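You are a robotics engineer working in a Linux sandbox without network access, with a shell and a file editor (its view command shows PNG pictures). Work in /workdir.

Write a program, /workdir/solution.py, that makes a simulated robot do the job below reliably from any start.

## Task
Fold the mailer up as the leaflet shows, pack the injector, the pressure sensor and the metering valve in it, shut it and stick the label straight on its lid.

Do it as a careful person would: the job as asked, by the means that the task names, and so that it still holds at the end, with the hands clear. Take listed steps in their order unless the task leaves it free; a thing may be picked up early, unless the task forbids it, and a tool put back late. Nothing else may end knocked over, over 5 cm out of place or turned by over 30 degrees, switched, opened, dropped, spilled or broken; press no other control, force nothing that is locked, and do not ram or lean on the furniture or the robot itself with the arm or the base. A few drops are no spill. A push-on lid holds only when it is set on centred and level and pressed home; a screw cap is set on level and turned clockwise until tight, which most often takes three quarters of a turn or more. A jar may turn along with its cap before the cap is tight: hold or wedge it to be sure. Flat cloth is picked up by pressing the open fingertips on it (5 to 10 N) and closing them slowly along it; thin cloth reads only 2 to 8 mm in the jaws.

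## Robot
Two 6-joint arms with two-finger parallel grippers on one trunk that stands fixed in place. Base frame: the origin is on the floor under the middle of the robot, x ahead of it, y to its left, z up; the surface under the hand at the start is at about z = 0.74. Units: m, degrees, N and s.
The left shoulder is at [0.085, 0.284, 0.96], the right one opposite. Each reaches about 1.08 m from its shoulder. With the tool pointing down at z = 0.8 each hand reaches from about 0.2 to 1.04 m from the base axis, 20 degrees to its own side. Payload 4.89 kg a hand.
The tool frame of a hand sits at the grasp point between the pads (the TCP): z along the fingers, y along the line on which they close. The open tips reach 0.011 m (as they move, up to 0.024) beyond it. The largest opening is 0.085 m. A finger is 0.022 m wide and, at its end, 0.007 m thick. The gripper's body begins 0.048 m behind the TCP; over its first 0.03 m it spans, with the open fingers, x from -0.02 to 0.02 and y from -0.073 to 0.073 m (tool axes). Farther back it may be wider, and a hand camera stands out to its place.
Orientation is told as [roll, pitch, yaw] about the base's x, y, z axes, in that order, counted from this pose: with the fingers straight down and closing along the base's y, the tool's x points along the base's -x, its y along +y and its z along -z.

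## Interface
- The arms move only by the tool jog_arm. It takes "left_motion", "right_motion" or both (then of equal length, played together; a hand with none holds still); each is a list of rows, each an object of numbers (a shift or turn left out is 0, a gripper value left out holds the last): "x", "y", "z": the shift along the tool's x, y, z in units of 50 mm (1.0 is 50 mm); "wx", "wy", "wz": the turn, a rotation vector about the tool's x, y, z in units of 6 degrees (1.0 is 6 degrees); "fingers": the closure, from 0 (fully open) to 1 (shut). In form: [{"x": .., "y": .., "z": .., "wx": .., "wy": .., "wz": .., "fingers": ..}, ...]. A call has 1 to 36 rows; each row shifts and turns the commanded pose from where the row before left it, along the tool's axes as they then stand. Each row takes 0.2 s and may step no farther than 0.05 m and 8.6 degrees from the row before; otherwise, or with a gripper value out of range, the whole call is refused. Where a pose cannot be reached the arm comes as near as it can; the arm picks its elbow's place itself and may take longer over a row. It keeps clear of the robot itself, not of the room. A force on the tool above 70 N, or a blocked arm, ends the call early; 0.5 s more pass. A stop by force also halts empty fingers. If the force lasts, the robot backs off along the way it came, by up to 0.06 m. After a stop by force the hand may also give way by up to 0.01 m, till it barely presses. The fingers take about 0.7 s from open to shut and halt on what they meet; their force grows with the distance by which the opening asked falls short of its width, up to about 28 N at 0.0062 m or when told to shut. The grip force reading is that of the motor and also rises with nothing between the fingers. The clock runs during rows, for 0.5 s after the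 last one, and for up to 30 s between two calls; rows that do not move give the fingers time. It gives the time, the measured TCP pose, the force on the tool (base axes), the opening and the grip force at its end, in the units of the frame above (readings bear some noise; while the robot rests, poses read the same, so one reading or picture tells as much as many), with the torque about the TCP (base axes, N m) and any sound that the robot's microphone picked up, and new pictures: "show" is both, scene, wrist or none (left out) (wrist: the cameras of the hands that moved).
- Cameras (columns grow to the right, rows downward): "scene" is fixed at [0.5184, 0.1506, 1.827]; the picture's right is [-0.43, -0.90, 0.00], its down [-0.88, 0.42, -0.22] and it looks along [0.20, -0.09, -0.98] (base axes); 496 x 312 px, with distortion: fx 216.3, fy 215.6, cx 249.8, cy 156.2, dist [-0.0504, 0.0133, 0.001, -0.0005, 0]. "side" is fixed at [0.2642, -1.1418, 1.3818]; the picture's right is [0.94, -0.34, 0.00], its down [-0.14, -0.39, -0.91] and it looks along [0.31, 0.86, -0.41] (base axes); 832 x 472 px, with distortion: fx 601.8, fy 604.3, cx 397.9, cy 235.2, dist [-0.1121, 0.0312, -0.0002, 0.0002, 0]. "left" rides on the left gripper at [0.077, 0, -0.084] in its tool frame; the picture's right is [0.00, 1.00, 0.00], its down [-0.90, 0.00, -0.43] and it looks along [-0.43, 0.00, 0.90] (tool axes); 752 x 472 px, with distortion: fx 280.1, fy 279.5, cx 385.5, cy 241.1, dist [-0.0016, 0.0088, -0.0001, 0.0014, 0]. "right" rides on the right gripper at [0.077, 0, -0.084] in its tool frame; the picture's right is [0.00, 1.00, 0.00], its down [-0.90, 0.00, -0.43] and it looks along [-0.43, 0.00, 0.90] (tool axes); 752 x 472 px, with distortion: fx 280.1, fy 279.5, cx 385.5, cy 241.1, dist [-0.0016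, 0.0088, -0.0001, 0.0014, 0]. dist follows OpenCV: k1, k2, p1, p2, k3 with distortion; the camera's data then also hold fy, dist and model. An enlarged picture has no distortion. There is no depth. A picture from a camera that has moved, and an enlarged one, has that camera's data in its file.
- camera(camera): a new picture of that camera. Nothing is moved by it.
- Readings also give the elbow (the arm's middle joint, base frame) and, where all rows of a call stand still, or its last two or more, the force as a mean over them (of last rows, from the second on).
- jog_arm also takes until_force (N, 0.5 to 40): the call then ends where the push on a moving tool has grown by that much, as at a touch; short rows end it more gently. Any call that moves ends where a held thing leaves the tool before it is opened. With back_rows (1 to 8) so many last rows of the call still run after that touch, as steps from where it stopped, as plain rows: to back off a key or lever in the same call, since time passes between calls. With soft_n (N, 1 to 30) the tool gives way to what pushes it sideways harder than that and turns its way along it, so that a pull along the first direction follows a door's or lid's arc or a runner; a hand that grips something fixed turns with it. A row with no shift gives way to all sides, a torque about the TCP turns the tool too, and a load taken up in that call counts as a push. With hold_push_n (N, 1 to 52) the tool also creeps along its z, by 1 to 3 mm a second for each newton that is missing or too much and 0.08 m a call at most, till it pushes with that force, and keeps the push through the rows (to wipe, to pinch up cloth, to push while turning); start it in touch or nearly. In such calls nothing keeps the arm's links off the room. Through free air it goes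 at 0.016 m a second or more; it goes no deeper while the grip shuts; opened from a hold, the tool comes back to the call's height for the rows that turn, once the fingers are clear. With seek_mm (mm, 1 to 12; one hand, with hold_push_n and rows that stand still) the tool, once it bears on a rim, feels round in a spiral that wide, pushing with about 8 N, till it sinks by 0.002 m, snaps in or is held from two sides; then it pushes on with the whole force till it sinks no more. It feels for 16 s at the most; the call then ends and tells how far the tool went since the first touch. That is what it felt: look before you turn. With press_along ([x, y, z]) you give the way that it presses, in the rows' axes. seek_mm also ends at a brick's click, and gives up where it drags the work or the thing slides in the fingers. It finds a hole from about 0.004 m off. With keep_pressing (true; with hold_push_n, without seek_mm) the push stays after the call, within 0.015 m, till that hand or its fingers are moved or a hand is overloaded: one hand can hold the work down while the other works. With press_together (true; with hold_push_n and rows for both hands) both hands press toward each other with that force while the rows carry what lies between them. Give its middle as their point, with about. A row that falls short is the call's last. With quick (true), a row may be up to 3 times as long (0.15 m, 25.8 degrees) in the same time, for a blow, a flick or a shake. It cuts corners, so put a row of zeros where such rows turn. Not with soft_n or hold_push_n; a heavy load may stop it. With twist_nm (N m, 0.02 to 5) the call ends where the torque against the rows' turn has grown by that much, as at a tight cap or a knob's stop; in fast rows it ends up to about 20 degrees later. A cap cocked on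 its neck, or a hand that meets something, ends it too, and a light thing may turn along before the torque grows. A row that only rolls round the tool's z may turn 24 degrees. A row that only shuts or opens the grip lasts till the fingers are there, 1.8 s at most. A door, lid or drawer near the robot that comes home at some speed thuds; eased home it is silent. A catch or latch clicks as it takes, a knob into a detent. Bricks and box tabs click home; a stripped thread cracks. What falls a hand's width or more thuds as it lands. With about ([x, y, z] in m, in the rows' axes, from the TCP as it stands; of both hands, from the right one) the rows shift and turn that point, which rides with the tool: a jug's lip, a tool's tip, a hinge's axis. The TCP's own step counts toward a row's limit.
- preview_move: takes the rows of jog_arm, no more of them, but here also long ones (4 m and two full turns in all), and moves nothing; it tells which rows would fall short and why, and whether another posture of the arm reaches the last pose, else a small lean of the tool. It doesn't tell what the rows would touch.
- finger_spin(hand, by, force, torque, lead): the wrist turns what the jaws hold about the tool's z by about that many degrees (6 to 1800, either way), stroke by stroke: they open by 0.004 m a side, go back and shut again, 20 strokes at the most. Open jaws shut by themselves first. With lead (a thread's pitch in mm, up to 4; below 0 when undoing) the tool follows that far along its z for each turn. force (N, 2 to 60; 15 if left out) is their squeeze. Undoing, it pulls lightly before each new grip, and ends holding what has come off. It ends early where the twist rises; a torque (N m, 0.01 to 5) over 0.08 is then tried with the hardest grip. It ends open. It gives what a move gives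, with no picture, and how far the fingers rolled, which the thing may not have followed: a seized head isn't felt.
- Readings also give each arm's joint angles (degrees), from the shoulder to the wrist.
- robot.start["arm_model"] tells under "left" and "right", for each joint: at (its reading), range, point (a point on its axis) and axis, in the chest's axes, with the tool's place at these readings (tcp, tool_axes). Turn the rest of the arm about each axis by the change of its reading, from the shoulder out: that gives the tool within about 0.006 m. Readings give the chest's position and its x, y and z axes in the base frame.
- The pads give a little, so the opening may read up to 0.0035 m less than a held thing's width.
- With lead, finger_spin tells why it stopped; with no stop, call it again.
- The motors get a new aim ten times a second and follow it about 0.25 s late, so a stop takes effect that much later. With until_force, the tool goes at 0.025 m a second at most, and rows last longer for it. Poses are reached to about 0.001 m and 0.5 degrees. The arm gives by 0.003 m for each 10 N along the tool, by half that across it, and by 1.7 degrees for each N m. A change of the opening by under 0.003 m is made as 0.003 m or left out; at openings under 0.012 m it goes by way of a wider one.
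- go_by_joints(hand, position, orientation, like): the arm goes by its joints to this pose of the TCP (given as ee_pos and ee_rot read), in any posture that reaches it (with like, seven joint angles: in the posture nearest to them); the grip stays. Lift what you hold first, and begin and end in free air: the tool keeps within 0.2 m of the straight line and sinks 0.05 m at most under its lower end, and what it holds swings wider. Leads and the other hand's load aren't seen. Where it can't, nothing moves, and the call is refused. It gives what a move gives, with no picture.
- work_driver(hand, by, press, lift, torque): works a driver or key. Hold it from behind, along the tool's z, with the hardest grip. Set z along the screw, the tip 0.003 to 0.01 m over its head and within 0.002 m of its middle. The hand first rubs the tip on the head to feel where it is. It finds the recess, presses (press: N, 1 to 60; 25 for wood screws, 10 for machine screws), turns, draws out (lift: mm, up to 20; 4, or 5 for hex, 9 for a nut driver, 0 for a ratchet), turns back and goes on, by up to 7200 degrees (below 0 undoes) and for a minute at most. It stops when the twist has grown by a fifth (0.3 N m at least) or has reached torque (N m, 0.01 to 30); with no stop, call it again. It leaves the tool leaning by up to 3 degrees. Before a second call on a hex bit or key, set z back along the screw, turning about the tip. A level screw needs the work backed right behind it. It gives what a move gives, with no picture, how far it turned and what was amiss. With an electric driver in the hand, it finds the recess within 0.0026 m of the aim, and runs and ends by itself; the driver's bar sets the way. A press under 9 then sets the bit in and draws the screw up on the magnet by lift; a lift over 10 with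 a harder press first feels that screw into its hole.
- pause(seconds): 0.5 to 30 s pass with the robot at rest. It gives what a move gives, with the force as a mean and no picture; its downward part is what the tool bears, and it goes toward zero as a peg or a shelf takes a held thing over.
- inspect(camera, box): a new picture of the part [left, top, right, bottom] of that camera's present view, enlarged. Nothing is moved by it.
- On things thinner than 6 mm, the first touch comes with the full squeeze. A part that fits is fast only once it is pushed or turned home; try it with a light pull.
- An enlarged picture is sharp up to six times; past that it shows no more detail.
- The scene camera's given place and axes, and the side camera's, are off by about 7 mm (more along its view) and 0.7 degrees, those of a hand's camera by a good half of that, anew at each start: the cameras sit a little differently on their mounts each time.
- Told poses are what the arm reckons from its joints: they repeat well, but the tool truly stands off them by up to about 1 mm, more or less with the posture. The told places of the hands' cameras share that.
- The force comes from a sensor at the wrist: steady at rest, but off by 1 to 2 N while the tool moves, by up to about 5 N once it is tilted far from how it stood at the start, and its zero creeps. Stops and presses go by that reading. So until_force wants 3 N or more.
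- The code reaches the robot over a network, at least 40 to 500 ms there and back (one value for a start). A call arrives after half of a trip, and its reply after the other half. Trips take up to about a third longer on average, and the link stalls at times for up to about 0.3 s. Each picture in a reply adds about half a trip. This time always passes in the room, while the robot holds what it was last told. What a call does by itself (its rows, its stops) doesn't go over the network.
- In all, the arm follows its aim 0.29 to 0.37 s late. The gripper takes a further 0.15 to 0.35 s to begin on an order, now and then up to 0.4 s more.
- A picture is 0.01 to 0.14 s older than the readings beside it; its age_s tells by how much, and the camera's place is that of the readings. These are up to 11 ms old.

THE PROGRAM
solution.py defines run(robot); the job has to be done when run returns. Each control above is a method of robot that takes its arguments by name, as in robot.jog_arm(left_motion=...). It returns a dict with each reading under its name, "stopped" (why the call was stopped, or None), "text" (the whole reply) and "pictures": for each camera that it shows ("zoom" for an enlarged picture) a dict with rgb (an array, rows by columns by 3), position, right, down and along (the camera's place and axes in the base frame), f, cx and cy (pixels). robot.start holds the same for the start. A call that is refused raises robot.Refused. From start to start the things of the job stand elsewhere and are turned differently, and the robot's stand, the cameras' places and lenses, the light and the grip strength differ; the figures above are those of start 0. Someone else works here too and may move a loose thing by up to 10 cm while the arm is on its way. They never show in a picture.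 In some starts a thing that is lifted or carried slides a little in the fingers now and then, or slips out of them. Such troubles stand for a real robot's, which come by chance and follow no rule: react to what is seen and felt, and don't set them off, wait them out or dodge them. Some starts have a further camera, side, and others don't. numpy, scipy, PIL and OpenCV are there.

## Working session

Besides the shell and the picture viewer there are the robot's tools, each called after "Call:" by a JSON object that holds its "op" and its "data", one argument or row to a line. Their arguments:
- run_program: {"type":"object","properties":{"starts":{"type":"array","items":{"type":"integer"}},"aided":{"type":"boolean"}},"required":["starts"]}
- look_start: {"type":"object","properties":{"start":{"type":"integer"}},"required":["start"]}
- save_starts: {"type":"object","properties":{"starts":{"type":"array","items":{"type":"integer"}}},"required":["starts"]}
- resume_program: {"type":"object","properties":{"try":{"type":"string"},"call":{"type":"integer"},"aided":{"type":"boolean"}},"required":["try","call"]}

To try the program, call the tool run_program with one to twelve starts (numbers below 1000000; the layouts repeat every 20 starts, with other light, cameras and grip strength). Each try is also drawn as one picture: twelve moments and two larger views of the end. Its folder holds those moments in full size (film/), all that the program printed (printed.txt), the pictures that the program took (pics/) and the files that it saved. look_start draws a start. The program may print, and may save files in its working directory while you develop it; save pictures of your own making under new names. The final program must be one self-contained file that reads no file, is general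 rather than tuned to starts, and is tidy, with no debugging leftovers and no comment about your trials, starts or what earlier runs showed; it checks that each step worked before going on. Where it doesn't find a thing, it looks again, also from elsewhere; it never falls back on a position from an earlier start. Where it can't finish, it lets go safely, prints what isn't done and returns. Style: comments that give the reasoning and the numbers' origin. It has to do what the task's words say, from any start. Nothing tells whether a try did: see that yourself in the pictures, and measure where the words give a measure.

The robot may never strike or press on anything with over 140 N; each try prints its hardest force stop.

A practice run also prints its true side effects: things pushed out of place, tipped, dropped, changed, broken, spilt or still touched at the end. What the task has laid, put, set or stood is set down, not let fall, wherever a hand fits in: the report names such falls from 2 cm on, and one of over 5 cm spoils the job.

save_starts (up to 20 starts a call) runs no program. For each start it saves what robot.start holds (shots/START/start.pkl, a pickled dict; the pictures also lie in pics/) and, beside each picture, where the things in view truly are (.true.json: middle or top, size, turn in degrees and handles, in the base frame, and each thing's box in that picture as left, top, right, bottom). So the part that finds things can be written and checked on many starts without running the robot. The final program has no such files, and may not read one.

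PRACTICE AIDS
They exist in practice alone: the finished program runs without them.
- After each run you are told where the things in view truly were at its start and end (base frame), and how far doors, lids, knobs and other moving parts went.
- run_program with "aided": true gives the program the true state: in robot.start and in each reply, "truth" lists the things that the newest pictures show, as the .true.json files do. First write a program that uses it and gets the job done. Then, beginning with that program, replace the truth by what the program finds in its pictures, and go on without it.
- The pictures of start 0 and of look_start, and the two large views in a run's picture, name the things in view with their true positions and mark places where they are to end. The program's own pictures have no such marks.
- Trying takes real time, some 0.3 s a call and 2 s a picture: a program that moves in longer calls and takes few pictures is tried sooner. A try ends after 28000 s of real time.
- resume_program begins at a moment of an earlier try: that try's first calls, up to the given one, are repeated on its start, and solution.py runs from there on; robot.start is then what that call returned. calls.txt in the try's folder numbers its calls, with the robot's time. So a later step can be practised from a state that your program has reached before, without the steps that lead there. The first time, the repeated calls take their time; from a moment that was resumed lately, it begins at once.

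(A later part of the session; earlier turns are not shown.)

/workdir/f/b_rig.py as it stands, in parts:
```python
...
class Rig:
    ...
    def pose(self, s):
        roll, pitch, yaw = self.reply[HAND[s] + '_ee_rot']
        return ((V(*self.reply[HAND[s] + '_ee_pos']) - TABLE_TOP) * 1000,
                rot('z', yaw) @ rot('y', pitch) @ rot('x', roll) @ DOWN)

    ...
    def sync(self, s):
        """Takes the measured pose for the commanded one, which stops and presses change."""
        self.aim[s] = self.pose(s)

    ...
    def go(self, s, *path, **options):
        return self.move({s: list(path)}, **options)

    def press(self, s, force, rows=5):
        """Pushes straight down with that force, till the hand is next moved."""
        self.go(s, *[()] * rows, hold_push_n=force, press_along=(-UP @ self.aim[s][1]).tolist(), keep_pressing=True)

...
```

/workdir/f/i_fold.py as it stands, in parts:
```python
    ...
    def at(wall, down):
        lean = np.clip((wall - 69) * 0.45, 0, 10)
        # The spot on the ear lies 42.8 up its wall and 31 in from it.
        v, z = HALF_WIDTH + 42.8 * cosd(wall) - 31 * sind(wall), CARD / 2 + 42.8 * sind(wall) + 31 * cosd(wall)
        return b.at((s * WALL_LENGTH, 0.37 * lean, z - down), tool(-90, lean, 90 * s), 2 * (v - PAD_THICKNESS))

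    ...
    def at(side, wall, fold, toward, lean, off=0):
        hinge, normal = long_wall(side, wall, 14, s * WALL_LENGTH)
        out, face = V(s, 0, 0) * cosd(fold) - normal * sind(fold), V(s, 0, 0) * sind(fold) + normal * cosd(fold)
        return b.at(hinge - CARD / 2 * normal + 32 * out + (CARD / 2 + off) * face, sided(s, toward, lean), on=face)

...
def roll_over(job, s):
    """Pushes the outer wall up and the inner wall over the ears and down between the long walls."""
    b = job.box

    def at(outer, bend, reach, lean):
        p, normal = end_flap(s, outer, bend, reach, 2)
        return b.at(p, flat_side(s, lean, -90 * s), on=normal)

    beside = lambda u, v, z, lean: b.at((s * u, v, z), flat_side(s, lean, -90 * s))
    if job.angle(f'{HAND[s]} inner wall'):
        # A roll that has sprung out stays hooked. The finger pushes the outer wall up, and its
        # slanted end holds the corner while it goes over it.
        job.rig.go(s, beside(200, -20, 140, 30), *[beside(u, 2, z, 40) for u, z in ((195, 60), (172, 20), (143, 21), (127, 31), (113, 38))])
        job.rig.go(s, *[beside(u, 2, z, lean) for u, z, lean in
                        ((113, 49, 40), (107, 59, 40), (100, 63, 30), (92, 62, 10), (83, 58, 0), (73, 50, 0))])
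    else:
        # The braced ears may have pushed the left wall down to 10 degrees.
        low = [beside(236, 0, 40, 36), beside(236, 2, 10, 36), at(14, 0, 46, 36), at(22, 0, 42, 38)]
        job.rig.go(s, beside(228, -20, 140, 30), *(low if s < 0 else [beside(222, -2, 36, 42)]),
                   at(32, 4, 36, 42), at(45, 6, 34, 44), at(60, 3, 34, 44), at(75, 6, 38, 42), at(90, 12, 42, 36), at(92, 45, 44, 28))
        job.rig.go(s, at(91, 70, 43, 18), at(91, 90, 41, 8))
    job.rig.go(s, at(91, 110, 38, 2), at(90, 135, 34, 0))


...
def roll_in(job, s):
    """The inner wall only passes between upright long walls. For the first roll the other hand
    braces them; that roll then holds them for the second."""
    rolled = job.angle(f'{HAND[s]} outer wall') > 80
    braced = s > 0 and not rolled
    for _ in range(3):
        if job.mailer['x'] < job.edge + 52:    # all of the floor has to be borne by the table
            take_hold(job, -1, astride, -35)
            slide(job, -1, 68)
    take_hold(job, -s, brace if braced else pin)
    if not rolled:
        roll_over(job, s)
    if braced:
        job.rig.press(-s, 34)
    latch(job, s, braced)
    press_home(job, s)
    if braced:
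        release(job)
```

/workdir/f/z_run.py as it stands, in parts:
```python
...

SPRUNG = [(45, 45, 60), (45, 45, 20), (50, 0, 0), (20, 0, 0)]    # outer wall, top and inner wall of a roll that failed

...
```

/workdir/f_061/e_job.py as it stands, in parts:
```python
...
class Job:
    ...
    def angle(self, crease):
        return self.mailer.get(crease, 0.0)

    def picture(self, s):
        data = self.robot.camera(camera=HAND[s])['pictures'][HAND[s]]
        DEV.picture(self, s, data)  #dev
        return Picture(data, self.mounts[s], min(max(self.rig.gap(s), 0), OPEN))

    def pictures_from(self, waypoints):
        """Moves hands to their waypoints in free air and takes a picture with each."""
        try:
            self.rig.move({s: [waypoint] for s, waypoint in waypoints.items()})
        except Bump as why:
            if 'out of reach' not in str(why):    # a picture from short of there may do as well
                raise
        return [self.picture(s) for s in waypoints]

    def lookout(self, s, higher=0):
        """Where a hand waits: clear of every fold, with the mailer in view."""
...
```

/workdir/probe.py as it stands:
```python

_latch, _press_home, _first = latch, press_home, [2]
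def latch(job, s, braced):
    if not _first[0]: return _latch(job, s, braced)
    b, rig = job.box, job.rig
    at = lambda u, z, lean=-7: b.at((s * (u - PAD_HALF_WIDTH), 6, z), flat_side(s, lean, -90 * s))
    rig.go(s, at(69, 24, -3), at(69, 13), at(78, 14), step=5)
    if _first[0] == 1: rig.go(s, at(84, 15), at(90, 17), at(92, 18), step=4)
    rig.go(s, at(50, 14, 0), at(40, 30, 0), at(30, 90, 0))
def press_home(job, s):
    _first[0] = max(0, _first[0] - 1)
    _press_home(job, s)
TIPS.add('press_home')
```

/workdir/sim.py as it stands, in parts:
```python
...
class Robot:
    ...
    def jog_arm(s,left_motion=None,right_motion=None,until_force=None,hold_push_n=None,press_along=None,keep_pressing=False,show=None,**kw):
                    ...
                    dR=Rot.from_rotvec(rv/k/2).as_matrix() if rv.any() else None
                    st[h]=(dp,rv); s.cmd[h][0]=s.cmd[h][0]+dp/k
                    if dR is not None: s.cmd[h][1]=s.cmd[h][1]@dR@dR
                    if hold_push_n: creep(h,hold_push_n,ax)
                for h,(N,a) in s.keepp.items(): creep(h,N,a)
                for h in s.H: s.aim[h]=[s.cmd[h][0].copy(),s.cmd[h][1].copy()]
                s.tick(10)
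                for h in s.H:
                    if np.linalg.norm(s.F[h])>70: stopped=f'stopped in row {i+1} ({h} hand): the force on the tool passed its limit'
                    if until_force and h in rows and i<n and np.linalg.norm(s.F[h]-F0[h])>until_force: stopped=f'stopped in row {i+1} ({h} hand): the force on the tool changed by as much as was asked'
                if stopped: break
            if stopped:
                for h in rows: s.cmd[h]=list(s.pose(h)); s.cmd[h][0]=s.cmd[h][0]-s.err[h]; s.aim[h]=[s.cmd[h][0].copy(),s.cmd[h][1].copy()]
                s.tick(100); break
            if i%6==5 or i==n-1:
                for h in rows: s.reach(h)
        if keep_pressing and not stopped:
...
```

```bash
cd /workdir && cut -c1-330 runs/066_start26/log.txt | sed -E 's/ (lbe|lfe|low)=[0-9]+//g; s/ t[0-9]+ / /; s/stopped in row //; s/the force on the tool passed its limit at//' | sed -n '/roll_over/,$p' | grep -v "^[0-9]* \(look\|release\|let_go\|back_off\)" | cut -c1-165
```

```text
125 roll_over+18 l[1,-1,6]e2g26 R[-1,-3,1]e2g0 @71.0,1.9,96.7 riw=14 row=90 rwt=32 (664 -51 -89 t2) 
126 roll_over+20 l[1,-1,6]e2g26 R[0,-2,2]e2g0 @56.7,1.3,64.8 rfe=90 riw=12 row=90 rwt=69 (664 -51 -88 t0) 
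127 roll_over+21 l[0,0,6]e2g26 R[1,1,2]e2g0 @65.2,1.6,42.4 rbe=89 rfe=89 riw=33 row=87 rwt=92 (664 -52 -88 t0) 
128 roll_in+13 L[-1,2,34]e2g29 r[0,1,2]e2g0 rbe=89 rfe=89 riw=32 row=87 rwt=92 (664 -52 -88 t0) 
129 latch+4 l[-3,5,34]e2g30 R[0,1,0]e1g0 @66.8,5.1,15.2 rbe=89 rfe=89 riw=56 row=89 rwt=98 (664 -52 -88 t0) 
130 latch+6 l[2,1,0]e15g25 R[1,-2,0]e57g0 @42.8,2.4,36.9 bw=60 fw=73 rbe=88 rfe=88 riw=26 (666 -52 -90 t0) ['4 (left hand): the held thing left the tool; the command
131 latch+6 l[-7,18,49]e26g25 R[7,-20,-49]e26g0 @30.0,2.8,65.6 bw=60 fw=71 rfe=88 riw=26 (666 -53 -90 t0) 
132 press_home+4 l[0,0,0]e2g25 R[0,-1,0]e3g0 @95.5,-0.7,71.3 rbe=88 rfe=88 riw=25 row=46 rwt=53 (665 -53 -90 t0) 
133 press_home+5 l[0,0,0]e2g25 R[0,-1,0]e4g0 @94.0,-0.7,29.8 rbe=88 rfe=88 riw=26 row=44 rwt=53 (665 -53 -90 t0) 
134 press_home+6 l[0,0,0]e1g25 R[0,0,0]e3g0 @128.5,-25.3,126.8 bw=60 rfe=87 riw=24 rwt=50 (665 -53 -90 t0) 
LOOK [138, 139] n137 (666.5 -53.6 -89.6) err x+1.5 y-0.6 yaw+0.4
# try
140 brace+10 L[0,0,0]e1g81 r[0,-1,0]e3g0 bw=60 fw=71 (665 -53 -90 t0) 
141 brace+11 L[0,0,10]e6g84 r[0,-1,0]e3g0 bw=73 fw=88 llw=-2 lid=-2 (665 -53 -90 t0) 
142 brace+14 L[1,1,6]e6g27 r[0,-1,0]e3g0 bw=85 fw=84 (665 -53 -90 t0) ['10 (left hand): the held thing left the tool; the commanded pose is now the measured one']
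143 brace+14 L[0,1,10]e1g25 r[-1,0,0]e0g0 bw=89 fw=88 lid=-2 (665 -53 -90 t0) 
LOOK [145] n136 (665.5 -54.0 -89.6) err x+0.5 y-1.0 yaw+0.4
146 roll_over+12 l[0,1,8]e1g27 R[-1,-2,0]e0g0 @112.8,2.1,37.8 rbe=89 rfe=89 riw=24 row=88 rwt=50 (665 -53 -90 t1) 
147 roll_over+13 l[0,0,0]e2g23 R[0,-2,0]e1g0 @72.1,2.5,50.0 bw=66 fw=71 rbe=88 rfe=88 riw=24 row=55 rwt=50 (671 19 -91 t0) ['10 (left hand): the held thing left the 
148 roll_over+13 l[0,0,1]e0g23 R[0,-2,0]e1g0 @73.8,2.2,50.0 bw=66 fw=71 rbe=88 rfe=88 riw=24 row=52 rwt=50 (671 20 -91 t0) 
149 roll_over+21 l[0,0,1]e0g23 R[0,-1,0]e1g0 @66.7,2.1,40.4 bw=65 fw=71 rbe=88 rfe=88 riw=24 row=50 rwt=50 (673 30 -92 t0) 
150 roll_in+13 L[-1,1,9]e27g24 r[0,-1,0]e1g0 bw=65 fw=71 rbe=88 rfe=88 riw=24 row=50 rwt=50 (673 30 -92 t0) 
151 latch+4 l[-4,3,28]e32g27 R[0,-2,0]e1g0 @66.6,5.5,14.3 bw=64 fw=63 rbe=88 rfe=88 riw=24 row=55 rwt=54 (678 30 -92 t0) 
152 latch+5 l[-3,3,28]e32g27 R[0,-1,0]e1g0 @81.3,5.1,18.0 bw=64 fw=63 rbe=88 rfe=88 riw=24 row=50 rwt=54 (678 30 -92 t0) 
153 latch+6 l[0,8,28]e32g27 R[-1,-10,-5]e31g0 @26.0,5.5,60.1 bw=64 fw=63 rbe=91 rfe=91 riw=24 row=90 rwt=51 (678 31 -92 t0) ['right hand out of reach, approached as 
# BUMP out of reach
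LOOK [162, 163] n154 (681.8 44.1 -93.0) err riw+34.3 rwt-9.9 x+1.8 y-0.9 yaw-0.0
# try
164 brace+10 L[0,0,0]e7g82 r[0,0,1]e10g0 bw=64 fw=63 (680 45 -93 t0) 
165 brace+11 L[1,2,16]e7g85 r[0,0,1]e11g0 bw=75 fw=81 llw=-2 lid=-6 (680 45 -93 t0) 
166 brace+14 L[1,-1,9]e6g26 r[0,-1,1]e11g0 bw=88 fw=91 (680 45 -93 t0) 
LOOK [168] n130 (680.9 44.9 -93.4) err x+0.9 y-0.1 yaw-0.4
169 roll_over+12 l[1,1,9]e5g27 R[0,-2,-1]e7g0 @119.9,2.8,41.6 rbe=88 rfe=89 riw=26 row=82 rwt=55 (680 45 -93 t0) 
170 roll_over+13 l[1,-1,9]e6g27 R[0,-2,3]e7g0 @79.7,3.2,53.6 rbe=88 rfe=89 riw=35 row=82 rwt=82 (680 45 -93 t0) 
171 roll_over+21 l[0,-1,9]e6g26 R[0,2,6]e6g0 @70.8,3.2,44.6 rbe=89 rfe=89 riw=63 row=83 rwt=67 (679 44 -93 t0) 
172 roll_in+13 L[-6,2,33]e6g29 r[2,4,3]e5g0 rbe=89 rfe=89 riw=63 row=83 rwt=67 (679 44 -93 t0) 
173 latch+4 l[-5,2,33]e6g29 R[0,1,-1]e7g0 @74.4,7.2,16.5 rbe=89 rfe=89 riw=103 row=89 rwt=61 (679 44 -93 t0) 
174 latch+5 l[-4,2,33]e6g29 R[1,8,0]e5g0 @86.1,7.0,20.3 rbe=90 rfe=90 riw=117 row=90 rwt=63 (679 44 -93 t1) 
175 latch+6 l[0,-1,0]e17g24 R[1,-2,0]e48g0 @45.9,5.6,48.1 bw=68 fw=71 rbe=88 rfe=88 riw=60 (681 43 -94 t0) ['4 (left hand):  73 N (the readings are from after the ']
# BUMP 4 (left hand):  73 N (the readings are from after the stop) (hand on the other arm); the commanded pose is now the measured one
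LOOK [181, 182] n146 (683.0 42.8 -94.5) err rwt-9.4 x+1.0 y-0.2 yaw-0.5
```

```bash
cd /workdir && grep -h -o "out of reach[^]]*" runs/066_start26/log.txt | head -2; python3 - <<'E'
def sub(path, a, b):
    t = open(path).read(); assert t.count(a) == 1, (path, a, t.count(a)); open(path, 'w').write(t.replace(a, b))
sub('f/i_fold.py', '''        job.rig.go(s, *[beside(u, 2, z, lean) for u, z, lean in
                        ((113, 49, 40), (107, 59, 40), (100, 63, 30), (92, 62, 10), (83, 58, 0), (73, 50, 0))])
''', '''        job.rig.go(s, beside(113, 2, 58, 40), step=10)
        job.rig.go(s, *[beside(u, 2, z, lean) for u, z, lean in ((104, 62, 35), (96, 63.5, 15), (86, 59, 0), (74, 51, 0))])
''')
sub('f/i_fold.py', '''        # A roll that has sprung out stays hooked. The finger pushes the outer wall up, and its
        # slanted end holds the corner while it goes over it.
''', '''        # A roll that has sprung out stays hooked. The finger pushes the outer wall up and rises
        # clear of the creases, which would catch it; its slanted end then holds the corner.
''')
sub('f/e_job.py', '''                raise
        return [self.picture(s) for s in waypoints]
''', '''                raise
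        for s in waypoints:    # a free hand stands where it is told, whatever was reckoned after a stop
            if np.linalg.norm(self.rig.pose(s)[0] - self.rig.aim[s][0]) > 3:
                self.rig.sync(s)
        return [self.picture(s) for s in waypoints]
''')
t = open('probe.py').read().replace("rig.go(s, at(50, 14, 0), at(40, 30, 0), at(30, 90, 0))", "rig.go(s, at(66, 16, 0), at(64, 40, 0), at(64, 100, 0), at(110, 110, 0))")
open('probe.py', 'w').write(t)
E
grep -h -E "^[0-9]+ (look|find_|survey|pick_up|see_label|lay_label|stick_label|deliver)" runs/06[01]_start*/log.txt | grep -o -E " [LR]\[[-0-9,]+\]e[0-9]+" | grep -o -E "e[0-9]+$" | sort | uniq -c | sort -k2.2n | tr '\n' ' '; python3 build.py resume=061_start26:8 steps=1 extra=probe.py
```

```text
out of reach, approached as far as the arm can: row 4 (row 4: the arm would meet the other arm; sho'
out of reach
      1 e112       1 e13       1 e14       1 e23       2 e25       3 e4       6 e8      16 e3     233 e0     269 e2    1003 e1 resume 061_start26 call 112
1748 lines
```

Call:
{"op": "resume_program", "data": {
  "try": "061_start26",
  "call": 112,
  "aided": true
}}

```text
start 26: the program ran to its end; ended at 358 s after 86 calls; force stops 0; side effects: none; picture: runs/067_start26/film.png
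truly, at the start (base frame, m): mailer middle [0.671, -0.01, 0.741], turned -87.0 degrees; injector middle [0.708, 0.342, 0.75], turned -89.0 degrees; mailer inside top [0.675, -0.01, 0.743], turned -87.0 degrees; pressure sensor middle [0.796, 0.236, 0.752], turned -102.0 degrees; metering valve middle [0.927, 0.211, 0.751], turned -131.0 degrees; label middle [0.841, -0.362, 0.816], turned -58.0 degrees; mailer right inner wall middle [0.679, -0.199, 0.741], turned to 0.0 degrees (shut 90.0, open 0.0); mailer right wall top middle [0.678, -0.17, 0.741], turned to 0.0 degrees (shut 90.0, open 0.0); mailer right front ear middle [0.602, -0.134, 0.741], turned to -0.0 degrees (shut 90.0, open 0.0); mailer right outer wall middle [0.677, -0.14, 0.741], turned to -0.0 degrees (shut 90.0, open 0.0); mailer right back ear middle [0.75, -0.127, 0.741], turned to 0.0 degrees (shut 90.0, open 0.0); mailer front wall middle [0.596, -0.013, 0.741], turned to -0.0 degrees (shut 90.0, open 0.0); mailer right lid wing middle [0.826, -0.114, 0.741], turned to 0.0 degrees (shut 90.0, open 0.0); mailer left inner wall middle [0.663, 0.179, 0.741], turned to 0.0 degrees (shut 90.0, open 0.0); mailer back wall middle [0.747, -0.007, 0.741], turned to -0.0 degrees (shut 90.0, open 0.0); mailer left wall top middle [0.664, 0.15, 0.741], turned to 0.0 degrees (shut 90.0, open 0.0)
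truly, at the end (base frame, m): mailer middle [0.671, 0.03, 0.741], turned -91.0 degrees; injector middle [0.708, 0.342, 0.75], turned -89.0 degrees; mailer inside top [0.675, 0.03, 0.743], turned -91.0 degrees; pressure sensor middle [0.795, 0.277, 0.752], turned -100.0 degrees; metering valve middle [0.927, 0.211, 0.751], turned -131.0 degrees; label middle [0.841, -0.362, 0.816], turned -58.0 degrees; mailer tuck flap middle [0.796, 0.029, 0.894], turned to 1.0 degrees (shut 90.0, open 0.0); mailer lid middle [0.765, 0.029, 0.832], turned to -0.7 degrees (shut 90.0, open 0.0); mailer left lid wing middle [0.766, 0.14, 0.832], turned to -1.4 degrees (shut 90.0, open 0.0); mailer left inner wall middle [0.673, 0.192, 0.804], turned to 1.2 degrees (shut 90.0, open 0.0); mailer right lid wing middle [0.764, -0.082, 0.832], turned to 0.0 degrees (shut 90.0, open 0.0); mailer right wall top middle [0.67, -0.106, 0.786], turned to 56.1 degrees (shut 90.0, open 0.0); mailer right inner wall middle [0.67, -0.08, 0.796], turned to 57.3 degrees (shut 90.0, open 0.0); mailer front wall middle [0.612, 0.031, 0.766], turned to 67.2 degrees (shut 90.0, open 0.0); mailer left front ear middle [0.633, 0.131, 0.773], turned to 88.0 degrees (shut 90.0, open 0.0); mailer left wall top middle [0.672, 0.173, 0.782], turned to 1.1 degrees (shut 90.0, open 0.0)
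truly, parts that move: mailer right inner wall turns from 90 (shut) to 0 (open) degrees: 0 at the start, 0 to 114.8 on the way, 57.3 at the end; mailer right wall top turns from 90 (shut) to 0 (open) degrees: 0 at the start, 0 to 98.3 on the way, 56.1 at the end; mailer right front ear turns from 90 (shut) to 0 (open) degrees: -0 at the start, -0 to 89.7 on the way, 87.4 at the end; mailer right outer wall turns from 90 (shut) to 0 (open) degrees: -0 at the start, -0 to 90.5 on the way, 50.3 at the end; mailer right back ear turns from 90 (shut) to 0 (open) degrees: 0 at the start, 0 to 89.5 on the way, 88.3 at the end; mailer front wall turns from 90 (shut) to 0 (open) degrees: -0 at the start, -0 to 91.6 on the way, 67.2 at the end; mailer right lid wing turns from 90 (shut) to 0 (open) degrees: 0 at the start, 0 to 0 on the way, 0 at the end; mailer left inner wall turns from 90 (shut) to 0 (open) degrees: 0 at the start, 0 to 1.4 on the way, 1.2 at the end
Could not roll in the right end wall: it failed 3 times. Not done: roll in the right end wall; roll in the left end wall; fold in the left wing; fold in the right wing; fold in the tuck flap; pack the metering valve; pack the pressure sensor; pack the injector; shut the lid; stick on the label
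```

```bash
cd /workdir && cut -c1-330 runs/067_start26/log.txt | sed -E 's/ (lbe|lfe|low|rbe|rfe)=[0-9]+//g; s/ t[0-9]+ / /; s/stopped in row //; s/the force on the tool passed its limit at//' | sed -n '/press_home/,$p' | grep -v "^[0-9]* \(look\|release\|let_go\|back_off\|press_home+[46]\)" | cut -c1-135
```

```text
132 press_home+5 l[-1,1,34]e2g29 R[-13,-4,50]e24g0 @97.1,-1.2,55.4 riw=27 row=88 rwt=98 (663 -53 -89 t0) 
LOOK [138, 139] n132 (664.9 -53.0 -88.9) err riw+33.6 rwt-11.4 x+1.9 y-0.0 yaw+0.1
# try
140 brace+10 L[0,0,0]e0g82 r[-1,0,0]e1g0 bw=66 fw=71 (663 -53 -89 t0) 
141 brace+11 L[1,1,16]e8g84 r[-1,0,0]e2g0 bw=75 fw=85 lid=-4 (663 -53 -89 t0) 
142 brace+14 L[0,-1,9]e4g26 r[-1,0,0]e1g0 bw=89 fw=87 lid=-3 (663 -53 -89 t0) 
LOOK [144] n128 (664.2 -53.3 -88.9) err x+1.2 y-0.3 yaw+0.1
145 roll_over+12 l[0,1,9]e5g25 R[0,-1,0]e1g0 @113.1,1.4,38.0 riw=26 row=89 rwt=56 (663 -53 -89 t1) 
146 roll_over+13 l[1,0,8]e4g25 R[-1,-1,0]e0g0 @113.2,1.8,57.7 riw=26 row=81 rwt=56 (663 -53 -89 t1) 
147 roll_over+14 l[0,-1,8]e4g25 R[0,-2,2]e0g0 @74.1,2.0,51.2 riw=33 row=86 rwt=87 (663 -53 -89 t0) 
148 roll_over+21 l[0,0,8]e4g25 R[-1,0,5]e2g0 @64.9,2.5,41.8 riw=64 row=83 rwt=66 (663 -53 -89 t0) 
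149 roll_in+13 L[-2,1,33]e1g28 r[1,1,2]e2g0 riw=61 row=84 rwt=69 (663 -53 -89 t0) 
150 latch+4 l[-4,4,35]e1g29 R[0,1,0]e1g0 @67.0,5.1,13.5 riw=103 row=88 rwt=56 (663 -53 -89 t0) 
151 latch+5 l[-4,3,35]e1g28 R[1,1,0]e1g0 @80.1,5.6,17.5 riw=115 row=90 rwt=59 (663 -53 -89 t0) 
152 latch+6 l[-3,2,35]e2g29 R[0,-1,0]e1g0 @99.3,5.4,110.0 riw=88 row=88 rwt=68 (664 -53 -89 t0) 
154 press_home+5 l[1,0,32]e1g28 R[-15,-5,55]e25g0 @98.0,-1.0,56.9 riw=64 row=87 rwt=81 (664 -53 -89 t0) 
LOOK [160, 161] n146 (664.6 -53.0 -89.1) err rwt-11.5 x+1.6 y+0.0 yaw-0.1
# try
162 brace+10 L[0,0,0]e1g81 r[-1,-1,0]e1g0 bw=66 fw=71 (663 -53 -89 t0) 
163 brace+11 L[1,1,15]e8g85 r[-1,0,0]e1g0 bw=74 fw=85 lid=-5 (663 -53 -89 t0) 
164 brace+14 L[0,1,6]e5g25 r[-1,0,0]e1g0 bw=85 fw=84 (663 -53 -89 t0) ['9 (left hand): the held thing left the tool; the commanded pose
165 brace+14 L[0,0,7]e2g26 r[-1,0,0]e0g0 bw=89 fw=84 lid=-2 (663 -53 -89 t0) 
LOOK [167] n131 (663.8 -53.6 -89.1) err x+0.8 y-0.6 yaw-0.1
168 roll_over+12 l[1,0,7]e2g26 R[0,-2,0]e1g0 @113.2,2.5,38.1 riw=58 row=88 rwt=56 (663 -53 -89 t1) 
169 roll_over+13 l[1,1,7]e2g26 R[-1,-1,0]e1g0 @113.2,2.7,57.9 riw=58 row=85 rwt=56 (663 -53 -89 t4) 
170 roll_over+14 l[0,0,1]e2g23 R[0,-2,0]e1g0 @74.1,2.9,50.9 bw=66 fw=71 riw=57 row=54 rwt=56 (666 18 -89 t0) 
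171 roll_over+21 l[0,0,1]e1g23 R[0,-1,0]e1g0 @65.6,3.1,40.2 bw=65 fw=71 riw=57 row=50 rwt=56 (668 30 -90 t0) 
172 roll_in+13 L[-1,1,7]e28g23 r[0,-1,0]e1g0 bw=65 fw=71 riw=57 row=50 rwt=56 (668 30 -90 t0) 
173 latch+8 l[-5,1,27]e33g26 R[0,-1,0]e1g0 @73.3,6.8,13.7 bw=64 fw=67 riw=57 row=50 rwt=56 (673 30 -91 t0) 
174 latch+12 l[-5,1,27]e33g26 R[0,-1,-1]e1g0 @79.5,7.4,15.3 bw=64 fw=67 riw=57 row=50 rwt=56 (673 30 -91 t0) 
175 latch+12 l[-5,1,27]e33g26 R[0,-1,0]e1g0 @86.5,7.3,16.3 bw=64 fw=67 riw=57 row=50 rwt=56 (673 30 -91 t0) 
176 latch+12 l[-5,1,27]e33g26 R[0,-1,0]e1g0 @88.4,7.3,16.7 bw=64 fw=67 riw=57 row=50 rwt=56 (673 30 -91 t0) 
177 latch+12 l[-4,1,28]e33g26 R[0,-1,0]e1g0 @91.6,7.3,16.7 bw=64 fw=67 riw=57 row=50 rwt=56 (673 30 -91 t0) 
178 latch+12 l[-5,1,28]e33g26 R[0,-1,0]e1g0 @93.6,6.6,16.9 bw=64 fw=67 riw=57 row=50 rwt=56 (673 30 -91 t0) 
179 latch+12 l[-5,1,28]e33g26 R[0,-1,0]e1g0 @95.7,6.8,16.7 bw=64 fw=67 riw=57 row=50 rwt=56 (673 30 -91 t0) 
180 latch+12 l[-5,1,28]e33g26 R[0,-1,0]e1g0 @98.7,7.5,17.2 bw=64 fw=67 riw=57 row=50 rwt=56 (673 30 -91 t0) 
181 latch+12 l[-5,1,27]e33g26 R[0,-1,0]e1g0 @101.1,7.0,16.7 bw=64 fw=67 riw=57 row=50 rwt=56 (673 30 -91 t0) 
182 latch+17 L[1,0,3]e32g25 r[0,-1,0]e2g0 @-100.0,6.8,2.4 bw=64 fw=67 riw=57 row=50 rwt=56 (671 30 -91 t0) ['8 (left hand): the held th
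183 latch+17 L[0,0,0]e6g24 r[0,-1,0]e0g0 @-101.1,3.8,27.3 bw=64 fw=67 riw=57 row=50 rwt=56 (671 30 -91 t0) 
184 latch+19 l[0,0,1]e21g24 R[0,-2,0]e1g0 @104.5,5.6,3.8 bw=64 fw=67 riw=57 row=50 rwt=56 (671 30 -91 t0) 
185 latch+21 l[1,0,0]e21g24 R[-1,-2,0]e1g0 @96.8,5.7,2.7 bw=64 fw=67 riw=57 row=50 rwt=56 (671 30 -91 t0) 
186 latch+22 l[0,0,1]e21g24 R[0,-1,0]e1g0 @90.8,5.1,70.5 bw=64 fw=67 riw=57 row=50 rwt=56 (671 30 -91 t0) 
188 press_home+5 l[0,0,0]e21g24 R[0,-1,0]e0g0 @98.2,-0.1,31.9 bw=64 fw=67 riw=57 row=50 rwt=56 (671 30 -91 t0) 
LOOK [193, 194] n154 (672.6 29.3 -90.3) err rwt-11.1 x+1.6 y-0.7 yaw+0.7
```

```bash
cd /workdir && python3 - <<'E'
import re
t = open('f/i_fold.py').read()
a = t.index("        # A roll that has sprung out stays hooked."); b = t.index("    else:\n        # The braced ears")
t = t[:a] + '''        # A roll that has sprung out stays hooked. The finger's edge would catch in its creases, so
        # the finger's flat end follows the hook's corner round and then tips over onto the inner wall.
        arc = (178, 55, 55), (155, 35, 55), (145, 43, 55), (133, 52, 50), (119, 58, 45), (104, 60.5, 35), (96, 63, 15), (86, 59, 0), (74, 51, 0)
        job.rig.go(s, beside(200, -20, 140, 30), *[beside(u, 2, z, lean) for u, z, lean in arc])
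''' + t[b:]
open('f/i_fold.py', 'w').write(t)
t = open('f/z_run.py').read().replace('[(45, 45, 60), (45, 45, 20),', '[(48, 52, 60), (48, 52, 22),'); open('f/z_run.py', 'w').write(t)
E
python3 build.py resume=061_start26:8 steps=1 extra=probe.py
```

```text
resume 061_start26 call 112
1747 lines
```

Call:
{"op": "resume_program", "data": {
  "try": "061_start26",
  "call": 112,
  "aided": true
}}

```text
start 26: the program ran to its end; ended at 356 s after 82 calls; force stops 0; side effects: none; picture: runs/068_start26/film.png
truly, at the start (base frame, m): mailer middle [0.671, -0.01, 0.741], turned -87.0 degrees; injector middle [0.708, 0.342, 0.75], turned -89.0 degrees; mailer inside top [0.675, -0.01, 0.743], turned -87.0 degrees; pressure sensor middle [0.796, 0.236, 0.752], turned -102.0 degrees; metering valve middle [0.927, 0.211, 0.751], turned -131.0 degrees; label middle [0.841, -0.362, 0.816], turned -58.0 degrees; mailer right inner wall middle [0.679, -0.199, 0.741], turned to 0.0 degrees (shut 90.0, open 0.0); mailer right wall top middle [0.678, -0.17, 0.741], turned to 0.0 degrees (shut 90.0, open 0.0); mailer right front ear middle [0.602, -0.134, 0.741], turned to -0.0 degrees (shut 90.0, open 0.0); mailer right outer wall middle [0.677, -0.14, 0.741], turned to -0.0 degrees (shut 90.0, open 0.0); mailer right back ear middle [0.75, -0.127, 0.741], turned to 0.0 degrees (shut 90.0, open 0.0); mailer front wall middle [0.596, -0.013, 0.741], turned to -0.0 degrees (shut 90.0, open 0.0); mailer right lid wing middle [0.826, -0.114, 0.741], turned to 0.0 degrees (shut 90.0, open 0.0); mailer left inner wall middle [0.663, 0.179, 0.741], turned to 0.0 degrees (shut 90.0, open 0.0); mailer back wall middle [0.747, -0.007, 0.741], turned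 to -0.0 degrees (shut 90.0, open 0.0); mailer left wall top middle [0.664, 0.15, 0.741], turned to 0.0 degrees (shut 90.0, open 0.0)
truly, at the end (base frame, m): mailer middle [0.662, -0.07, 0.741], turned -89.0 degrees; injector middle [0.708, 0.342, 0.75], turned -89.0 degrees; mailer inside top [0.666, -0.07, 0.743], turned -89.0 degrees; pressure sensor middle [0.795, 0.277, 0.752], turned -100.0 degrees; metering valve middle [0.927, 0.211, 0.751], turned -131.0 degrees; label middle [0.841, -0.362, 0.816], turned -58.0 degrees; mailer left lid wing middle [0.751, 0.043, 0.833], turned to -1.4 degrees (shut 90.0, open 0.0); mailer right lid wing middle [0.756, -0.179, 0.833], turned to 0.0 degrees (shut 90.0, open 0.0); mailer tuck flap middle [0.783, -0.067, 0.897], turned to 1.0 degrees (shut 90.0, open 0.0); mailer right inner wall middle [0.665, -0.2, 0.796], turned to 69.0 degrees (shut 90.0, open 0.0); mailer right wall top middle [0.665, -0.217, 0.776], turned to 31.9 degrees (shut 90.0, open 0.0); mailer left front ear middle [0.621, 0.037, 0.772], turned to 68.5 degrees (shut 90.0, open 0.0); mailer right front ear middle [0.627, -0.171, 0.772], turned to 88.0 degrees (shut 90.0, open 0.0); mailer lid middle [0.753, -0.068, 0.833], turned to -1.3 degrees (shut 90.0, open 0.0); mailer left back ear middle [0.701, 0.039, 0.772], turned to 68.5 degrees (shut 90.0, open 0.0); mailer right back ear middle [0.704, -0.169, 0.773], turned to 88.4 degrees (shut 90.0, open 0.0)
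truly, parts that move: mailer right inner wall turns from 90 (shut) to 0 (open) degrees: 0 at the start, 0 to 127.3 on the way, 69 at the end; mailer right wall top turns from 90 (shut) to 0 (open) degrees: 0 at the start, 0 to 98.6 on the way, 31.9 at the end; mailer right front ear turns from 90 (shut) to 0 (open) degrees: -0 at the start, -0 to 121.7 on the way, 88 at the end; mailer right outer wall turns from 90 (shut) to 0 (open) degrees: -0 at the start, -0 to 90.7 on the way, 35.5 at the end; mailer right back ear turns from 90 (shut) to 0 (open) degrees: 0 at the start, 0 to 91.1 on the way, 88.4 at the end; mailer front wall turns from 90 (shut) to 0 (open) degrees: -0 at the start, -0 to 92.3 on the way, 85.1 at the end; mailer right lid wing turns from 90 (shut) to 0 (open) degrees: 0 at the start, 0 to 0 on the way, 0 at the end; mailer left inner wall turns from 90 (shut) to 0 (open) degrees: 0 at the start, 0 to 1.4 on the way, 1.2 at the end
Could not roll in the right end wall: it failed 3 times. Not done: roll in the right end wall; roll in the left end wall; fold in the left wing; fold in the right wing; fold in the tuck flap; pack the metering valve; pack the pressure sensor; pack the injector; shut the lid; stick on the label
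```

```bash
cd /workdir && cut -c1-330 runs/068_start26/log.txt | sed -E 's/ (lbe|lfe|low)=[0-9]+//g; s/ t[0-9]+ / /; s/stopped in row //; s/the force on the tool passed its limit at//' | sed -n '/press_home/,$p' | grep -v "^[0-9]* \(look\|release\|let_go\|back_off\|press_home+[46]\|brace+1[01]\)" | cut -c1-145
```

```text
133 press_home+5 l[2,1,33]e2g28 R[-12,-4,54]e25g0 @96.9,0.3,56.7 rbe=91 rfe=89 riw=51 rwt=75 (664 -53 -89 t0) 
LOOK [139, 140] n150 (664.1 -52.9 -88.7) err riw+32.6 x+1.1 y-0.9 yaw+0.3
# try
143 brace+14 L[0,0,9]e4g26 r[-1,-1,0]e1g0 bw=90 fw=92 lid=-4 (663 -52 -89 t0) 
LOOK [145] n136 (663.4 -54.1 -88.6) err x+0.4 y-2.1 yaw+0.4
146 roll_over+13 l[0,0,9]e4g26 R[0,-2,2]e1g0 @73.8,2.2,52.0 rbe=89 rfe=89 riw=37 row=85 rwt=82 (663 -52 -89 t0) 
147 roll_over+20 l[1,0,9]e4g26 R[-1,3,6]e4g0 @63.6,2.5,43.7 rbe=89 rfe=89 riw=68 row=81 rwt=59 (663 -52 -89 t0) 
148 roll_in+13 L[-2,1,32]e2g30 r[1,3,3]e4g0 rbe=89 rfe=89 riw=68 row=81 rwt=60 (663 -52 -89 t0) 
149 latch+4 l[-3,2,35]e2g29 R[0,1,0]e1g0 @65.9,5.1,14.4 rbe=89 rfe=89 riw=116 row=89 rwt=41 (663 -52 -89 t0) 
150 latch+5 l[-3,2,35]e2g29 R[0,3,-1]e1g0 @79.5,5.8,18.7 rbe=90 rfe=90 riw=125 row=91 rwt=48 (663 -53 -89 t0) 
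151 latch+6 l[-3,2,34]e2g29 R[0,-1,0]e1g0 @99.0,5.1,110.8 riw=100 row=88 rwt=62 (663 -53 -89 t0) 
153 press_home+5 l[0,1,33]e2g29 R[-15,-5,53]e25g0 @97.0,-0.6,57.0 rbe=89 rfe=89 riw=72 row=88 rwt=80 (663 -53 -89 t0) 
LOOK [159, 160] n145 (663.9 -52.8 -88.8) err x+0.9 y+0.2 yaw+0.2
# try
163 brace+14 L[0,1,8]e4g27 r[-1,0,0]e1g0 bw=88 fw=85 (662 -53 -89 t0) 
LOOK [165] n134 (662.9 -53.2 -88.7) err x+0.9 y-0.2 yaw+0.3
166 roll_over+13 l[2,-1,6]e3g26 R[-2,-2,5]e3g0 @74.3,2.4,54.4 rbe=88 rfe=103 riw=63 row=72 rwt=55 (662 -53 -89 t0) 
167 roll_over+20 l[1,-1,6]e3g26 R[-1,5,16]e10g0 @62.1,2.8,49.3 rbe=88 rfe=120 riw=82 row=79 rwt=37 (662 -53 -89 t0) 
168 roll_in+13 L[-2,0,34]e2g29 r[0,7,13]e9g0 rbe=89 rfe=122 riw=83 row=80 rwt=37 (662 -53 -89 t0) 
169 latch+8 l[-2,-2,33]e3g31 R[-6,23,49]e29g0 @61.0,7.8,40.7 rbe=89 rfe=114 riw=114 row=84 rwt=9 (663 -56 -88 t0) 
170 latch+12 l[-2,-5,34]e4g29 R[-2,27,37]e24g0 @66.9,8.2,38.1 rbe=89 rfe=98 riw=122 row=83 rwt=6 (663 -59 -88 t0) 
171 latch+12 l[1,-8,33]e5g30 R[0,22,27]e21g0 @73.4,8.1,34.3 rbe=89 rfe=89 riw=127 row=85 rwt=5 (663 -65 -88 t0) 
172 latch+12 l[-2,0,36]e3g26 R[0,0,1]e1g0 @88.3,6.3,17.8 rbe=90 rfe=90 riw=126 row=90 rwt=40 (663 -65 -89 t1) 
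173 latch+12 l[-2,0,35]e3g28 R[1,2,0]e1g0 @90.4,6.2,17.6 rbe=90 rfe=90 riw=127 row=90 rwt=43 (663 -65 -89 t1) 
174 latch+12 l[-2,0,35]e3g28 R[-1,4,0]e1g0 @92.1,6.1,17.4 rbe=90 rfe=90 riw=127 row=91 rwt=45 (663 -66 -89 t1) 
175 latch+12 l[-1,-2,34]e3g29 R[0,5,0]e1g0 @94.7,5.5,17.8 rbe=90 rfe=90 riw=125 row=91 rwt=51 (663 -66 -89 t1) 
176 latch+12 l[-1,-1,33]e3g29 R[-1,6,0]e2g0 @96.1,6.0,17.7 rbe=90 rfe=90 riw=124 row=91 rwt=53 (663 -66 -89 t1) 
177 latch+12 l[-1,-2,33]e3g29 R[0,10,0]e3g0 @97.7,5.9,17.6 rbe=90 rfe=90 riw=123 row=91 rwt=56 (663 -66 -89 t1) 
178 latch+17 L[1,-2,14]e2g26 r[0,6,0]e2g0 @-99.4,6.4,32.6 rbe=90 rfe=90 riw=120 row=90 rwt=59 (663 -68 -88 t1) 
179 latch+19 l[-1,-2,13]e2g27 R[0,5,6]e4g0 @101.4,6.5,9.2 llw=-2 rbe=90 rfe=90 riw=119 row=90 rwt=60 (663 -70 -88 t0) 
180 latch+21 l[-2,0,14]e2g27 R[0,-1,0]e1g0 @93.8,6.3,8.9 llw=-2 rbe=89 rfe=89 riw=111 row=90 rwt=60 (663 -69 -89 t0) 
181 latch+22 l[-1,1,14]e2g27 R[0,-1,0]e2g0 @88.9,6.4,70.8 llw=-2 rbe=88 rfe=88 riw=74 rwt=36 (663 -70 -89 t0) 
183 press_home+5 l[1,0,13]e3g27 R[0,-1,9]e5g0 @98.5,1.6,36.1 llw=-3 rbe=88 rfe=88 riw=72 row=32 rwt=34 (663 -70 -89 t0) 
LOOK [189, 190] n152 (663.8 -70.3 -88.8) err lbe+20.5 lfe+20.5 riw-9.0 rwt+20.1 x+1.8 y-0.3 yaw+0.2
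```

```bash
cd /workdir && python3 - <<'E'
def sub(path, a, b):
    t = open(path).read(); assert t.count(a) == 1, (path, a, t.count(a)); open(path, 'w').write(t.replace(a, b))
sub('f/i_fold.py', "(96, 63, 15), (86, 59, 0), (74, 51, 0)", "(97, 59, 5), (86, 56, 0), (72, 51, 0)")
sub('f/i_fold.py', '''    if not rolled:
        roll_over(job, s)
''', '''    if not rolled:
        if braced and job.angle('right inner wall'):
            job.rig.press(-s, 25)    # a sprung roll comes in low, and only clears ears that are held right down
        roll_over(job, s)
''')
t = open('probe.py').read().replace("press_home, [2]", "press_home, [1]").replace("    _first[0] = max(0, _first[0] - 1)\n    _press_home(job, s)", "    if not _first[0]: _press_home(job, s)\n    _first[0] = max(0, _first[0] - 1)")
open('probe.py', 'w').write(t)
E
python3 build.py resume=061_start26:8 steps=1 extra=probe.py
```

```text
resume 061_start26 call 112
1749 lines
```

Call:
{"op": "resume_program", "data": {
  "try": "061_start26",
  "call": 112,
  "aided": true
}}

```text
start 26: the program ran to its end; ended at 312 s after 60 calls; force stops 0; side effects: none; picture: runs/069_start26/film.png
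truly, at the start (base frame, m): mailer middle [0.671, -0.01, 0.741], turned -87.0 degrees; injector middle [0.708, 0.342, 0.75], turned -89.0 degrees; mailer inside top [0.675, -0.01, 0.743], turned -87.0 degrees; pressure sensor middle [0.796, 0.236, 0.752], turned -102.0 degrees; metering valve middle [0.927, 0.211, 0.751], turned -131.0 degrees; label middle [0.841, -0.362, 0.816], turned -58.0 degrees; mailer right inner wall middle [0.679, -0.199, 0.741], turned to 0.0 degrees (shut 90.0, open 0.0); mailer right wall top middle [0.678, -0.17, 0.741], turned to 0.0 degrees (shut 90.0, open 0.0); mailer right front ear middle [0.602, -0.134, 0.741], turned to -0.0 degrees (shut 90.0, open 0.0); mailer right outer wall middle [0.677, -0.14, 0.741], turned to -0.0 degrees (shut 90.0, open 0.0); mailer right back ear middle [0.75, -0.127, 0.741], turned to 0.0 degrees (shut 90.0, open 0.0); mailer front wall middle [0.596, -0.013, 0.741], turned to -0.0 degrees (shut 90.0, open 0.0); mailer right lid wing middle [0.826, -0.114, 0.741], turned to 0.0 degrees (shut 90.0, open 0.0); mailer left inner wall middle [0.663, 0.179, 0.741], turned to 0.0 degrees (shut 90.0, open 0.0); mailer back wall middle [0.747, -0.007, 0.741], turned to -0.0 degrees (shut 90.0, open 0.0); mailer left wall top middle [0.664, 0.15, 0.741], turned to 0.0 degrees (shut 90.0, open 0.0)
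truly, at the end (base frame, m): mailer middle [0.669, -0.073, 0.741], turned -86.0 degrees; injector middle [0.708, 0.342, 0.75], turned -89.0 degrees; mailer inside top [0.673, -0.072, 0.743], turned -86.0 degrees; pressure sensor middle [0.795, 0.277, 0.752], turned -100.0 degrees; metering valve middle [0.927, 0.211, 0.751], turned -131.0 degrees; label middle [0.841, -0.362, 0.816], turned -58.0 degrees; mailer right lid wing middle [0.727, -0.18, 0.842], turned to 0.0 degrees (shut 90.0, open 0.0); mailer right wall top middle [0.676, -0.173, 0.794], turned to 94.5 degrees (shut 90.0, open 0.0); mailer right front ear middle [0.647, -0.174, 0.767], turned to 89.4 degrees (shut 90.0, open 0.0); mailer right outer wall middle [0.676, -0.176, 0.768], turned to 89.5 degrees (shut 90.0, open 0.0); mailer right inner wall middle [0.675, -0.169, 0.768], turned to 84.7 degrees (shut 90.0, open 0.0); mailer tuck flap middle [0.722, -0.069, 0.912], turned to 1.0 degrees (shut 90.0, open 0.0); mailer lid middle [0.72, -0.07, 0.842], turned to -1.4 degrees (shut 90.0, open 0.0); mailer front wall middle [0.62, -0.076, 0.768], turned to 88.1 degrees (shut 90.0, open 0.0); mailer left lid wing middle [0.714, 0.041, 0.842], turned to -1.5 degrees (shut 90.0, open 0.0); mailer back wall middle [0.719, -0.07, 0.768], turned to 89.5 degrees (shut 90.0, open 0.0)
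truly, parts that move: mailer right inner wall turns from 90 (shut) to 0 (open) degrees: 0 at the start, 0 to 108.6 on the way, 84.7 at the end; mailer right wall top turns from 90 (shut) to 0 (open) degrees: 0 at the start, 0 to 98.5 on the way, 94.5 at the end; mailer right front ear turns from 90 (shut) to 0 (open) degrees: -0 at the start, -0 to 89.8 on the way, 89.4 at the end; mailer right outer wall turns from 90 (shut) to 0 (open) degrees: -0 at the start, -0 to 90.5 on the way, 89.5 at the end; mailer right back ear turns from 90 (shut) to 0 (open) degrees: 0 at the start, 0 to 89.7 on the way, 89.4 at the end; mailer front wall turns from 90 (shut) to 0 (open) degrees: -0 at the start, -0 to 89.6 on the way, 88.1 at the end; mailer right lid wing turns from 90 (shut) to 0 (open) degrees: 0 at the start, 0 to 0 on the way, 0 at the end; mailer left inner wall turns from 90 (shut) to 0 (open) degrees: 0 at the start, 0 to 1.4 on the way, 1.2 at the end
Done.
```

```bash
cd /workdir && cut -c1-330 runs/069_start26/log.txt | sed -E 's/ (lbe|lfe|low|rbe|rfe)=[0-9]+//g; s/ t[0-9]+ / /' | sed -n '/latch+6/,$p' | grep -E "latch\+(6|8|19)|roll_over|LOOK|try|press_home\+5|roll_in" | cut -c1-135
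```

```text
132 latch+6 l[-1,-2,33]e3g29 R[0,-1,0]e1g0 @98.9,5.5,109.7 riw=35 row=89 rwt=93 (664 -55 -89 t0) 
LOOK [137, 138] n130 (664.9 -55.3 -88.8) err riw+29.6 x+0.9 y-0.3 yaw+0.2
# try
LOOK [143] n123 (663.9 -55.7 -88.6) err fw+9.7 low+7.1 x-0.1 y-0.7 yaw+0.4
144 roll_in+12 L[-2,2,25]e1g28 r[-1,-1,1]e1g0 bw=89 fw=82 lid=-2 (664 -55 -89 t0) 
145 roll_over+13 l[-2,2,25]e2g28 R[0,-2,1]e1g0 @70.8,1.7,51.5 riw=37 row=85 rwt=80 (664 -55 -89 t0) 
146 roll_over+20 l[-2,2,25]e2g28 R[-1,2,4]e4g0 @62.9,1.9,42.9 riw=68 row=82 rwt=60 (664 -55 -89 t0) 
147 roll_in+15 L[-5,3,33]e1g29 r[0,2,3]e4g0 riw=68 row=83 rwt=60 (664 -55 -89 t0) 
148 latch+8 l[-5,4,34]e1g29 R[0,2,-1]e2g0 @71.4,5.8,14.4 riw=74 row=89 rwt=90 (664 -55 -89 t0) 
158 latch+19 l[0,0,13]e2g26 R[0,2,2]e3g0 @99.6,6.9,7.4 riw=100 row=90 rwt=80 (665 -70 -89 t0) ['heard: click']
162 press_home+5 l[2,0,14]e2g26 R[-10,-2,50]e24g0 @96.6,0.8,55.4 riw=85 row=90 rwt=94 (664 -70 -89 t0) 
LOOK [168, 169] n166 (669.8 -72.7 -86.5) err lbe+28.2 lfe+20.6 x+0.8 y+0.3 yaw-0.5
171 press_home+5 l[1,0,0]e2g24 R[-12,-2,51]e24g0 @96.8,-0.0,55.6 bw=90 fw=88 riw=85 row=90 rwt=94 (670 -73 -86 t0) 
```

```bash
cd /workdir && python3 - <<'E'
import glob, re, collections
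hist = collections.Counter()
for f in glob.glob('runs/059_start*/log.txt') + glob.glob('runs/06[01]_start*/log.txt'):
    L = [l for l in open(f) if re.match(r'\d+ ', l)]
    for a, b in zip(L, L[1:]):
        if int(b.split()[0]) > int(a.split()[0]) + 1:
            for m in re.finditer(r' [LR]\[[-0-9,]+\]e(\d+)', a):
                hist[int(m.group(1))] += 1
                if int(m.group(1)) >= 3: print(f[5:16], re.sub(r' [a-z]+=-?\d+', '', a.strip())[:190])
print(sorted(hist.items()))
E
```

```text
059_start4/ 95 look+5 t170 L[-1,0,2]e3g0 R[1,0,1]e1g85  (515 -53 -89 t0)
059_start4/ 110 look+5 t199 L[-1,-1,2]e3g0 R[1,0,1]e1g85  (515 -53 -89 t0)
059_start4/ 125 look+5 t230 L[-1,-1,2]e3g0 R[1,0,1]e1g85  (515 -52 -89 t0)
059_start3/ 250 look+5 t434 L[0,0,1]e3g0 r[0,-3,40]e5g0 (565 -53 -91 t0)
059_start2/ 241 pick_up+14 t420 L[0,-1,1]e3g61 r[-1,0,0]e0g24 (557 -55 -90 t0)
059_start1/ 99 bring_to_edge+32 t194 L[-1,2,0]e3g85 R[1,0,-1]e1g85  (523 27 -96 t0)
059_start1/ 106 bring_to_edge+32 t204 L[-1,2,0]e3g85 R[1,0,0]e1g85  (517 22 -91 t0)
059_start0/ 290 look+5 t564 L[1,0,2]e1g0 R[0,1,1]e3g55 (559 -3 -89 t0)
059_start0/ 293 see_label+4 t567 l[1,-1,2]e1g0 R[-1,0,0]e3g85 (559 -3 -89 t0)
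061_start24 271 pick_up+11 t488 L[0,0,0]e3g60 r[0,-1,0]e0g24 (559 -65 -87 t0)
060_start17 93 look+6 t175 L[1,2,0]e3g0 r[-8,-4,41]e6g86 (569 -51 -90 t0)
060_start18 4 find_blank+10 t6 L[-1,0,1]e25g85 R[0,-1,1]e1g85  (790 -121 -58 t0) ['left hand out of reach, approached as far as the arm can: row 10 (row 10: joint 3 at its end (1 is at the shou']
061_start23 83 look+6 t135 l[-2,4,39]e6g86 R[4,-2,0]e3g0 (520 -40 -89 t0)
061_start23 93 look+6 t154 L[0,-1,-1]e1g85 R[3,-2,1]e3g0 (519 -40 -89 t0)
061_start23 179 look+6 t311 L[0,-1,-1]e3g0 r[-2,1,41]e5g0 (562 -50 -90 t0)
061_start23 187 look+6 t330 L[0,-1,-1]e4g38 r[-2,1,41]e5g0 (561 -50 -90 t0)
061_start23 191 look+6 t337 L[0,-1,-1]e4g37 R[3,-1,1]e2g0 (560 -51 -90 t0)
060_start16 120 look+6 t227 L[0,0,0]e3g0 R[-1,1,1]e2g85 (619 -51 -90 t0)
060_start16 312 see_label+4 t613 l[1,0,0]e0g0 R[0,0,0]e3g85 (654 -59 -90 t0)
060_start15 65 look+6 t120 L[0,-1,1]e3g85 R[0,-1,0]e1g85  (568 -50 -90 t0)
060_start15 294 look+6 t595 l[-4,1,25]e0g0 R[0,-2,-1]e3g55 (609 -56 -90 t0)
060_start15 301 see_label+4 t607 l[0,-1,0]e1g0 R[1,0,0]e3g85 (609 -56 -90 t0)
060_start11 4 find_blank+10 t7 L[0,0,1]e23g85 R[-1,0,-1]e2g85  (785 -94 -72 t0) ['left hand out of reach, approached as far as the arm can: row 10 (row 10: joint 3 at its end (1 is at the shou']
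060_start12 16 find_feeder+2 t31 l[0,1,0]e0g85 R[1,0,0]e3g85  (704 31 43 t0)
060_start13 20 find_feeder+2 t31 l[0,0,0]e0g85 R[0,0,0]e3g85  (711 -31 -92 t0)
060_start13 314 see_label+4 t582 l[1,1,0]e1g0 R[0,0,-1]e112g85 (609 -56 -89 t0) ['right hand out of reach, approached as far as the arm can: row 13 (row 13: joint 3 at its end (1 is at the sho']
060_start13 327 see_label+4 t610 l[1,1,0]e0g0 R[0,-1,-2]e3g85 (609 -56 -89 t0)
060_start13 334 see_label+4 t627 l[1,1,0]e0g0 R[0,0,-2]e4g85 (609 -56 -89 t0)
061_start18 4 find_blank+10 t6 L[-1,1,2]e25g85 R[1,-1,1]e1g85  (790 -121 -58 t0) ['left hand out of reach, approached as far as the arm can: row 10 (row 10: joint 3 at its end (1 is at the shou']
[(0, 250), (1, 1022), (2, 231), (3, 22), (4, 3), (23, 1), (25, 2), (112, 1)]
```

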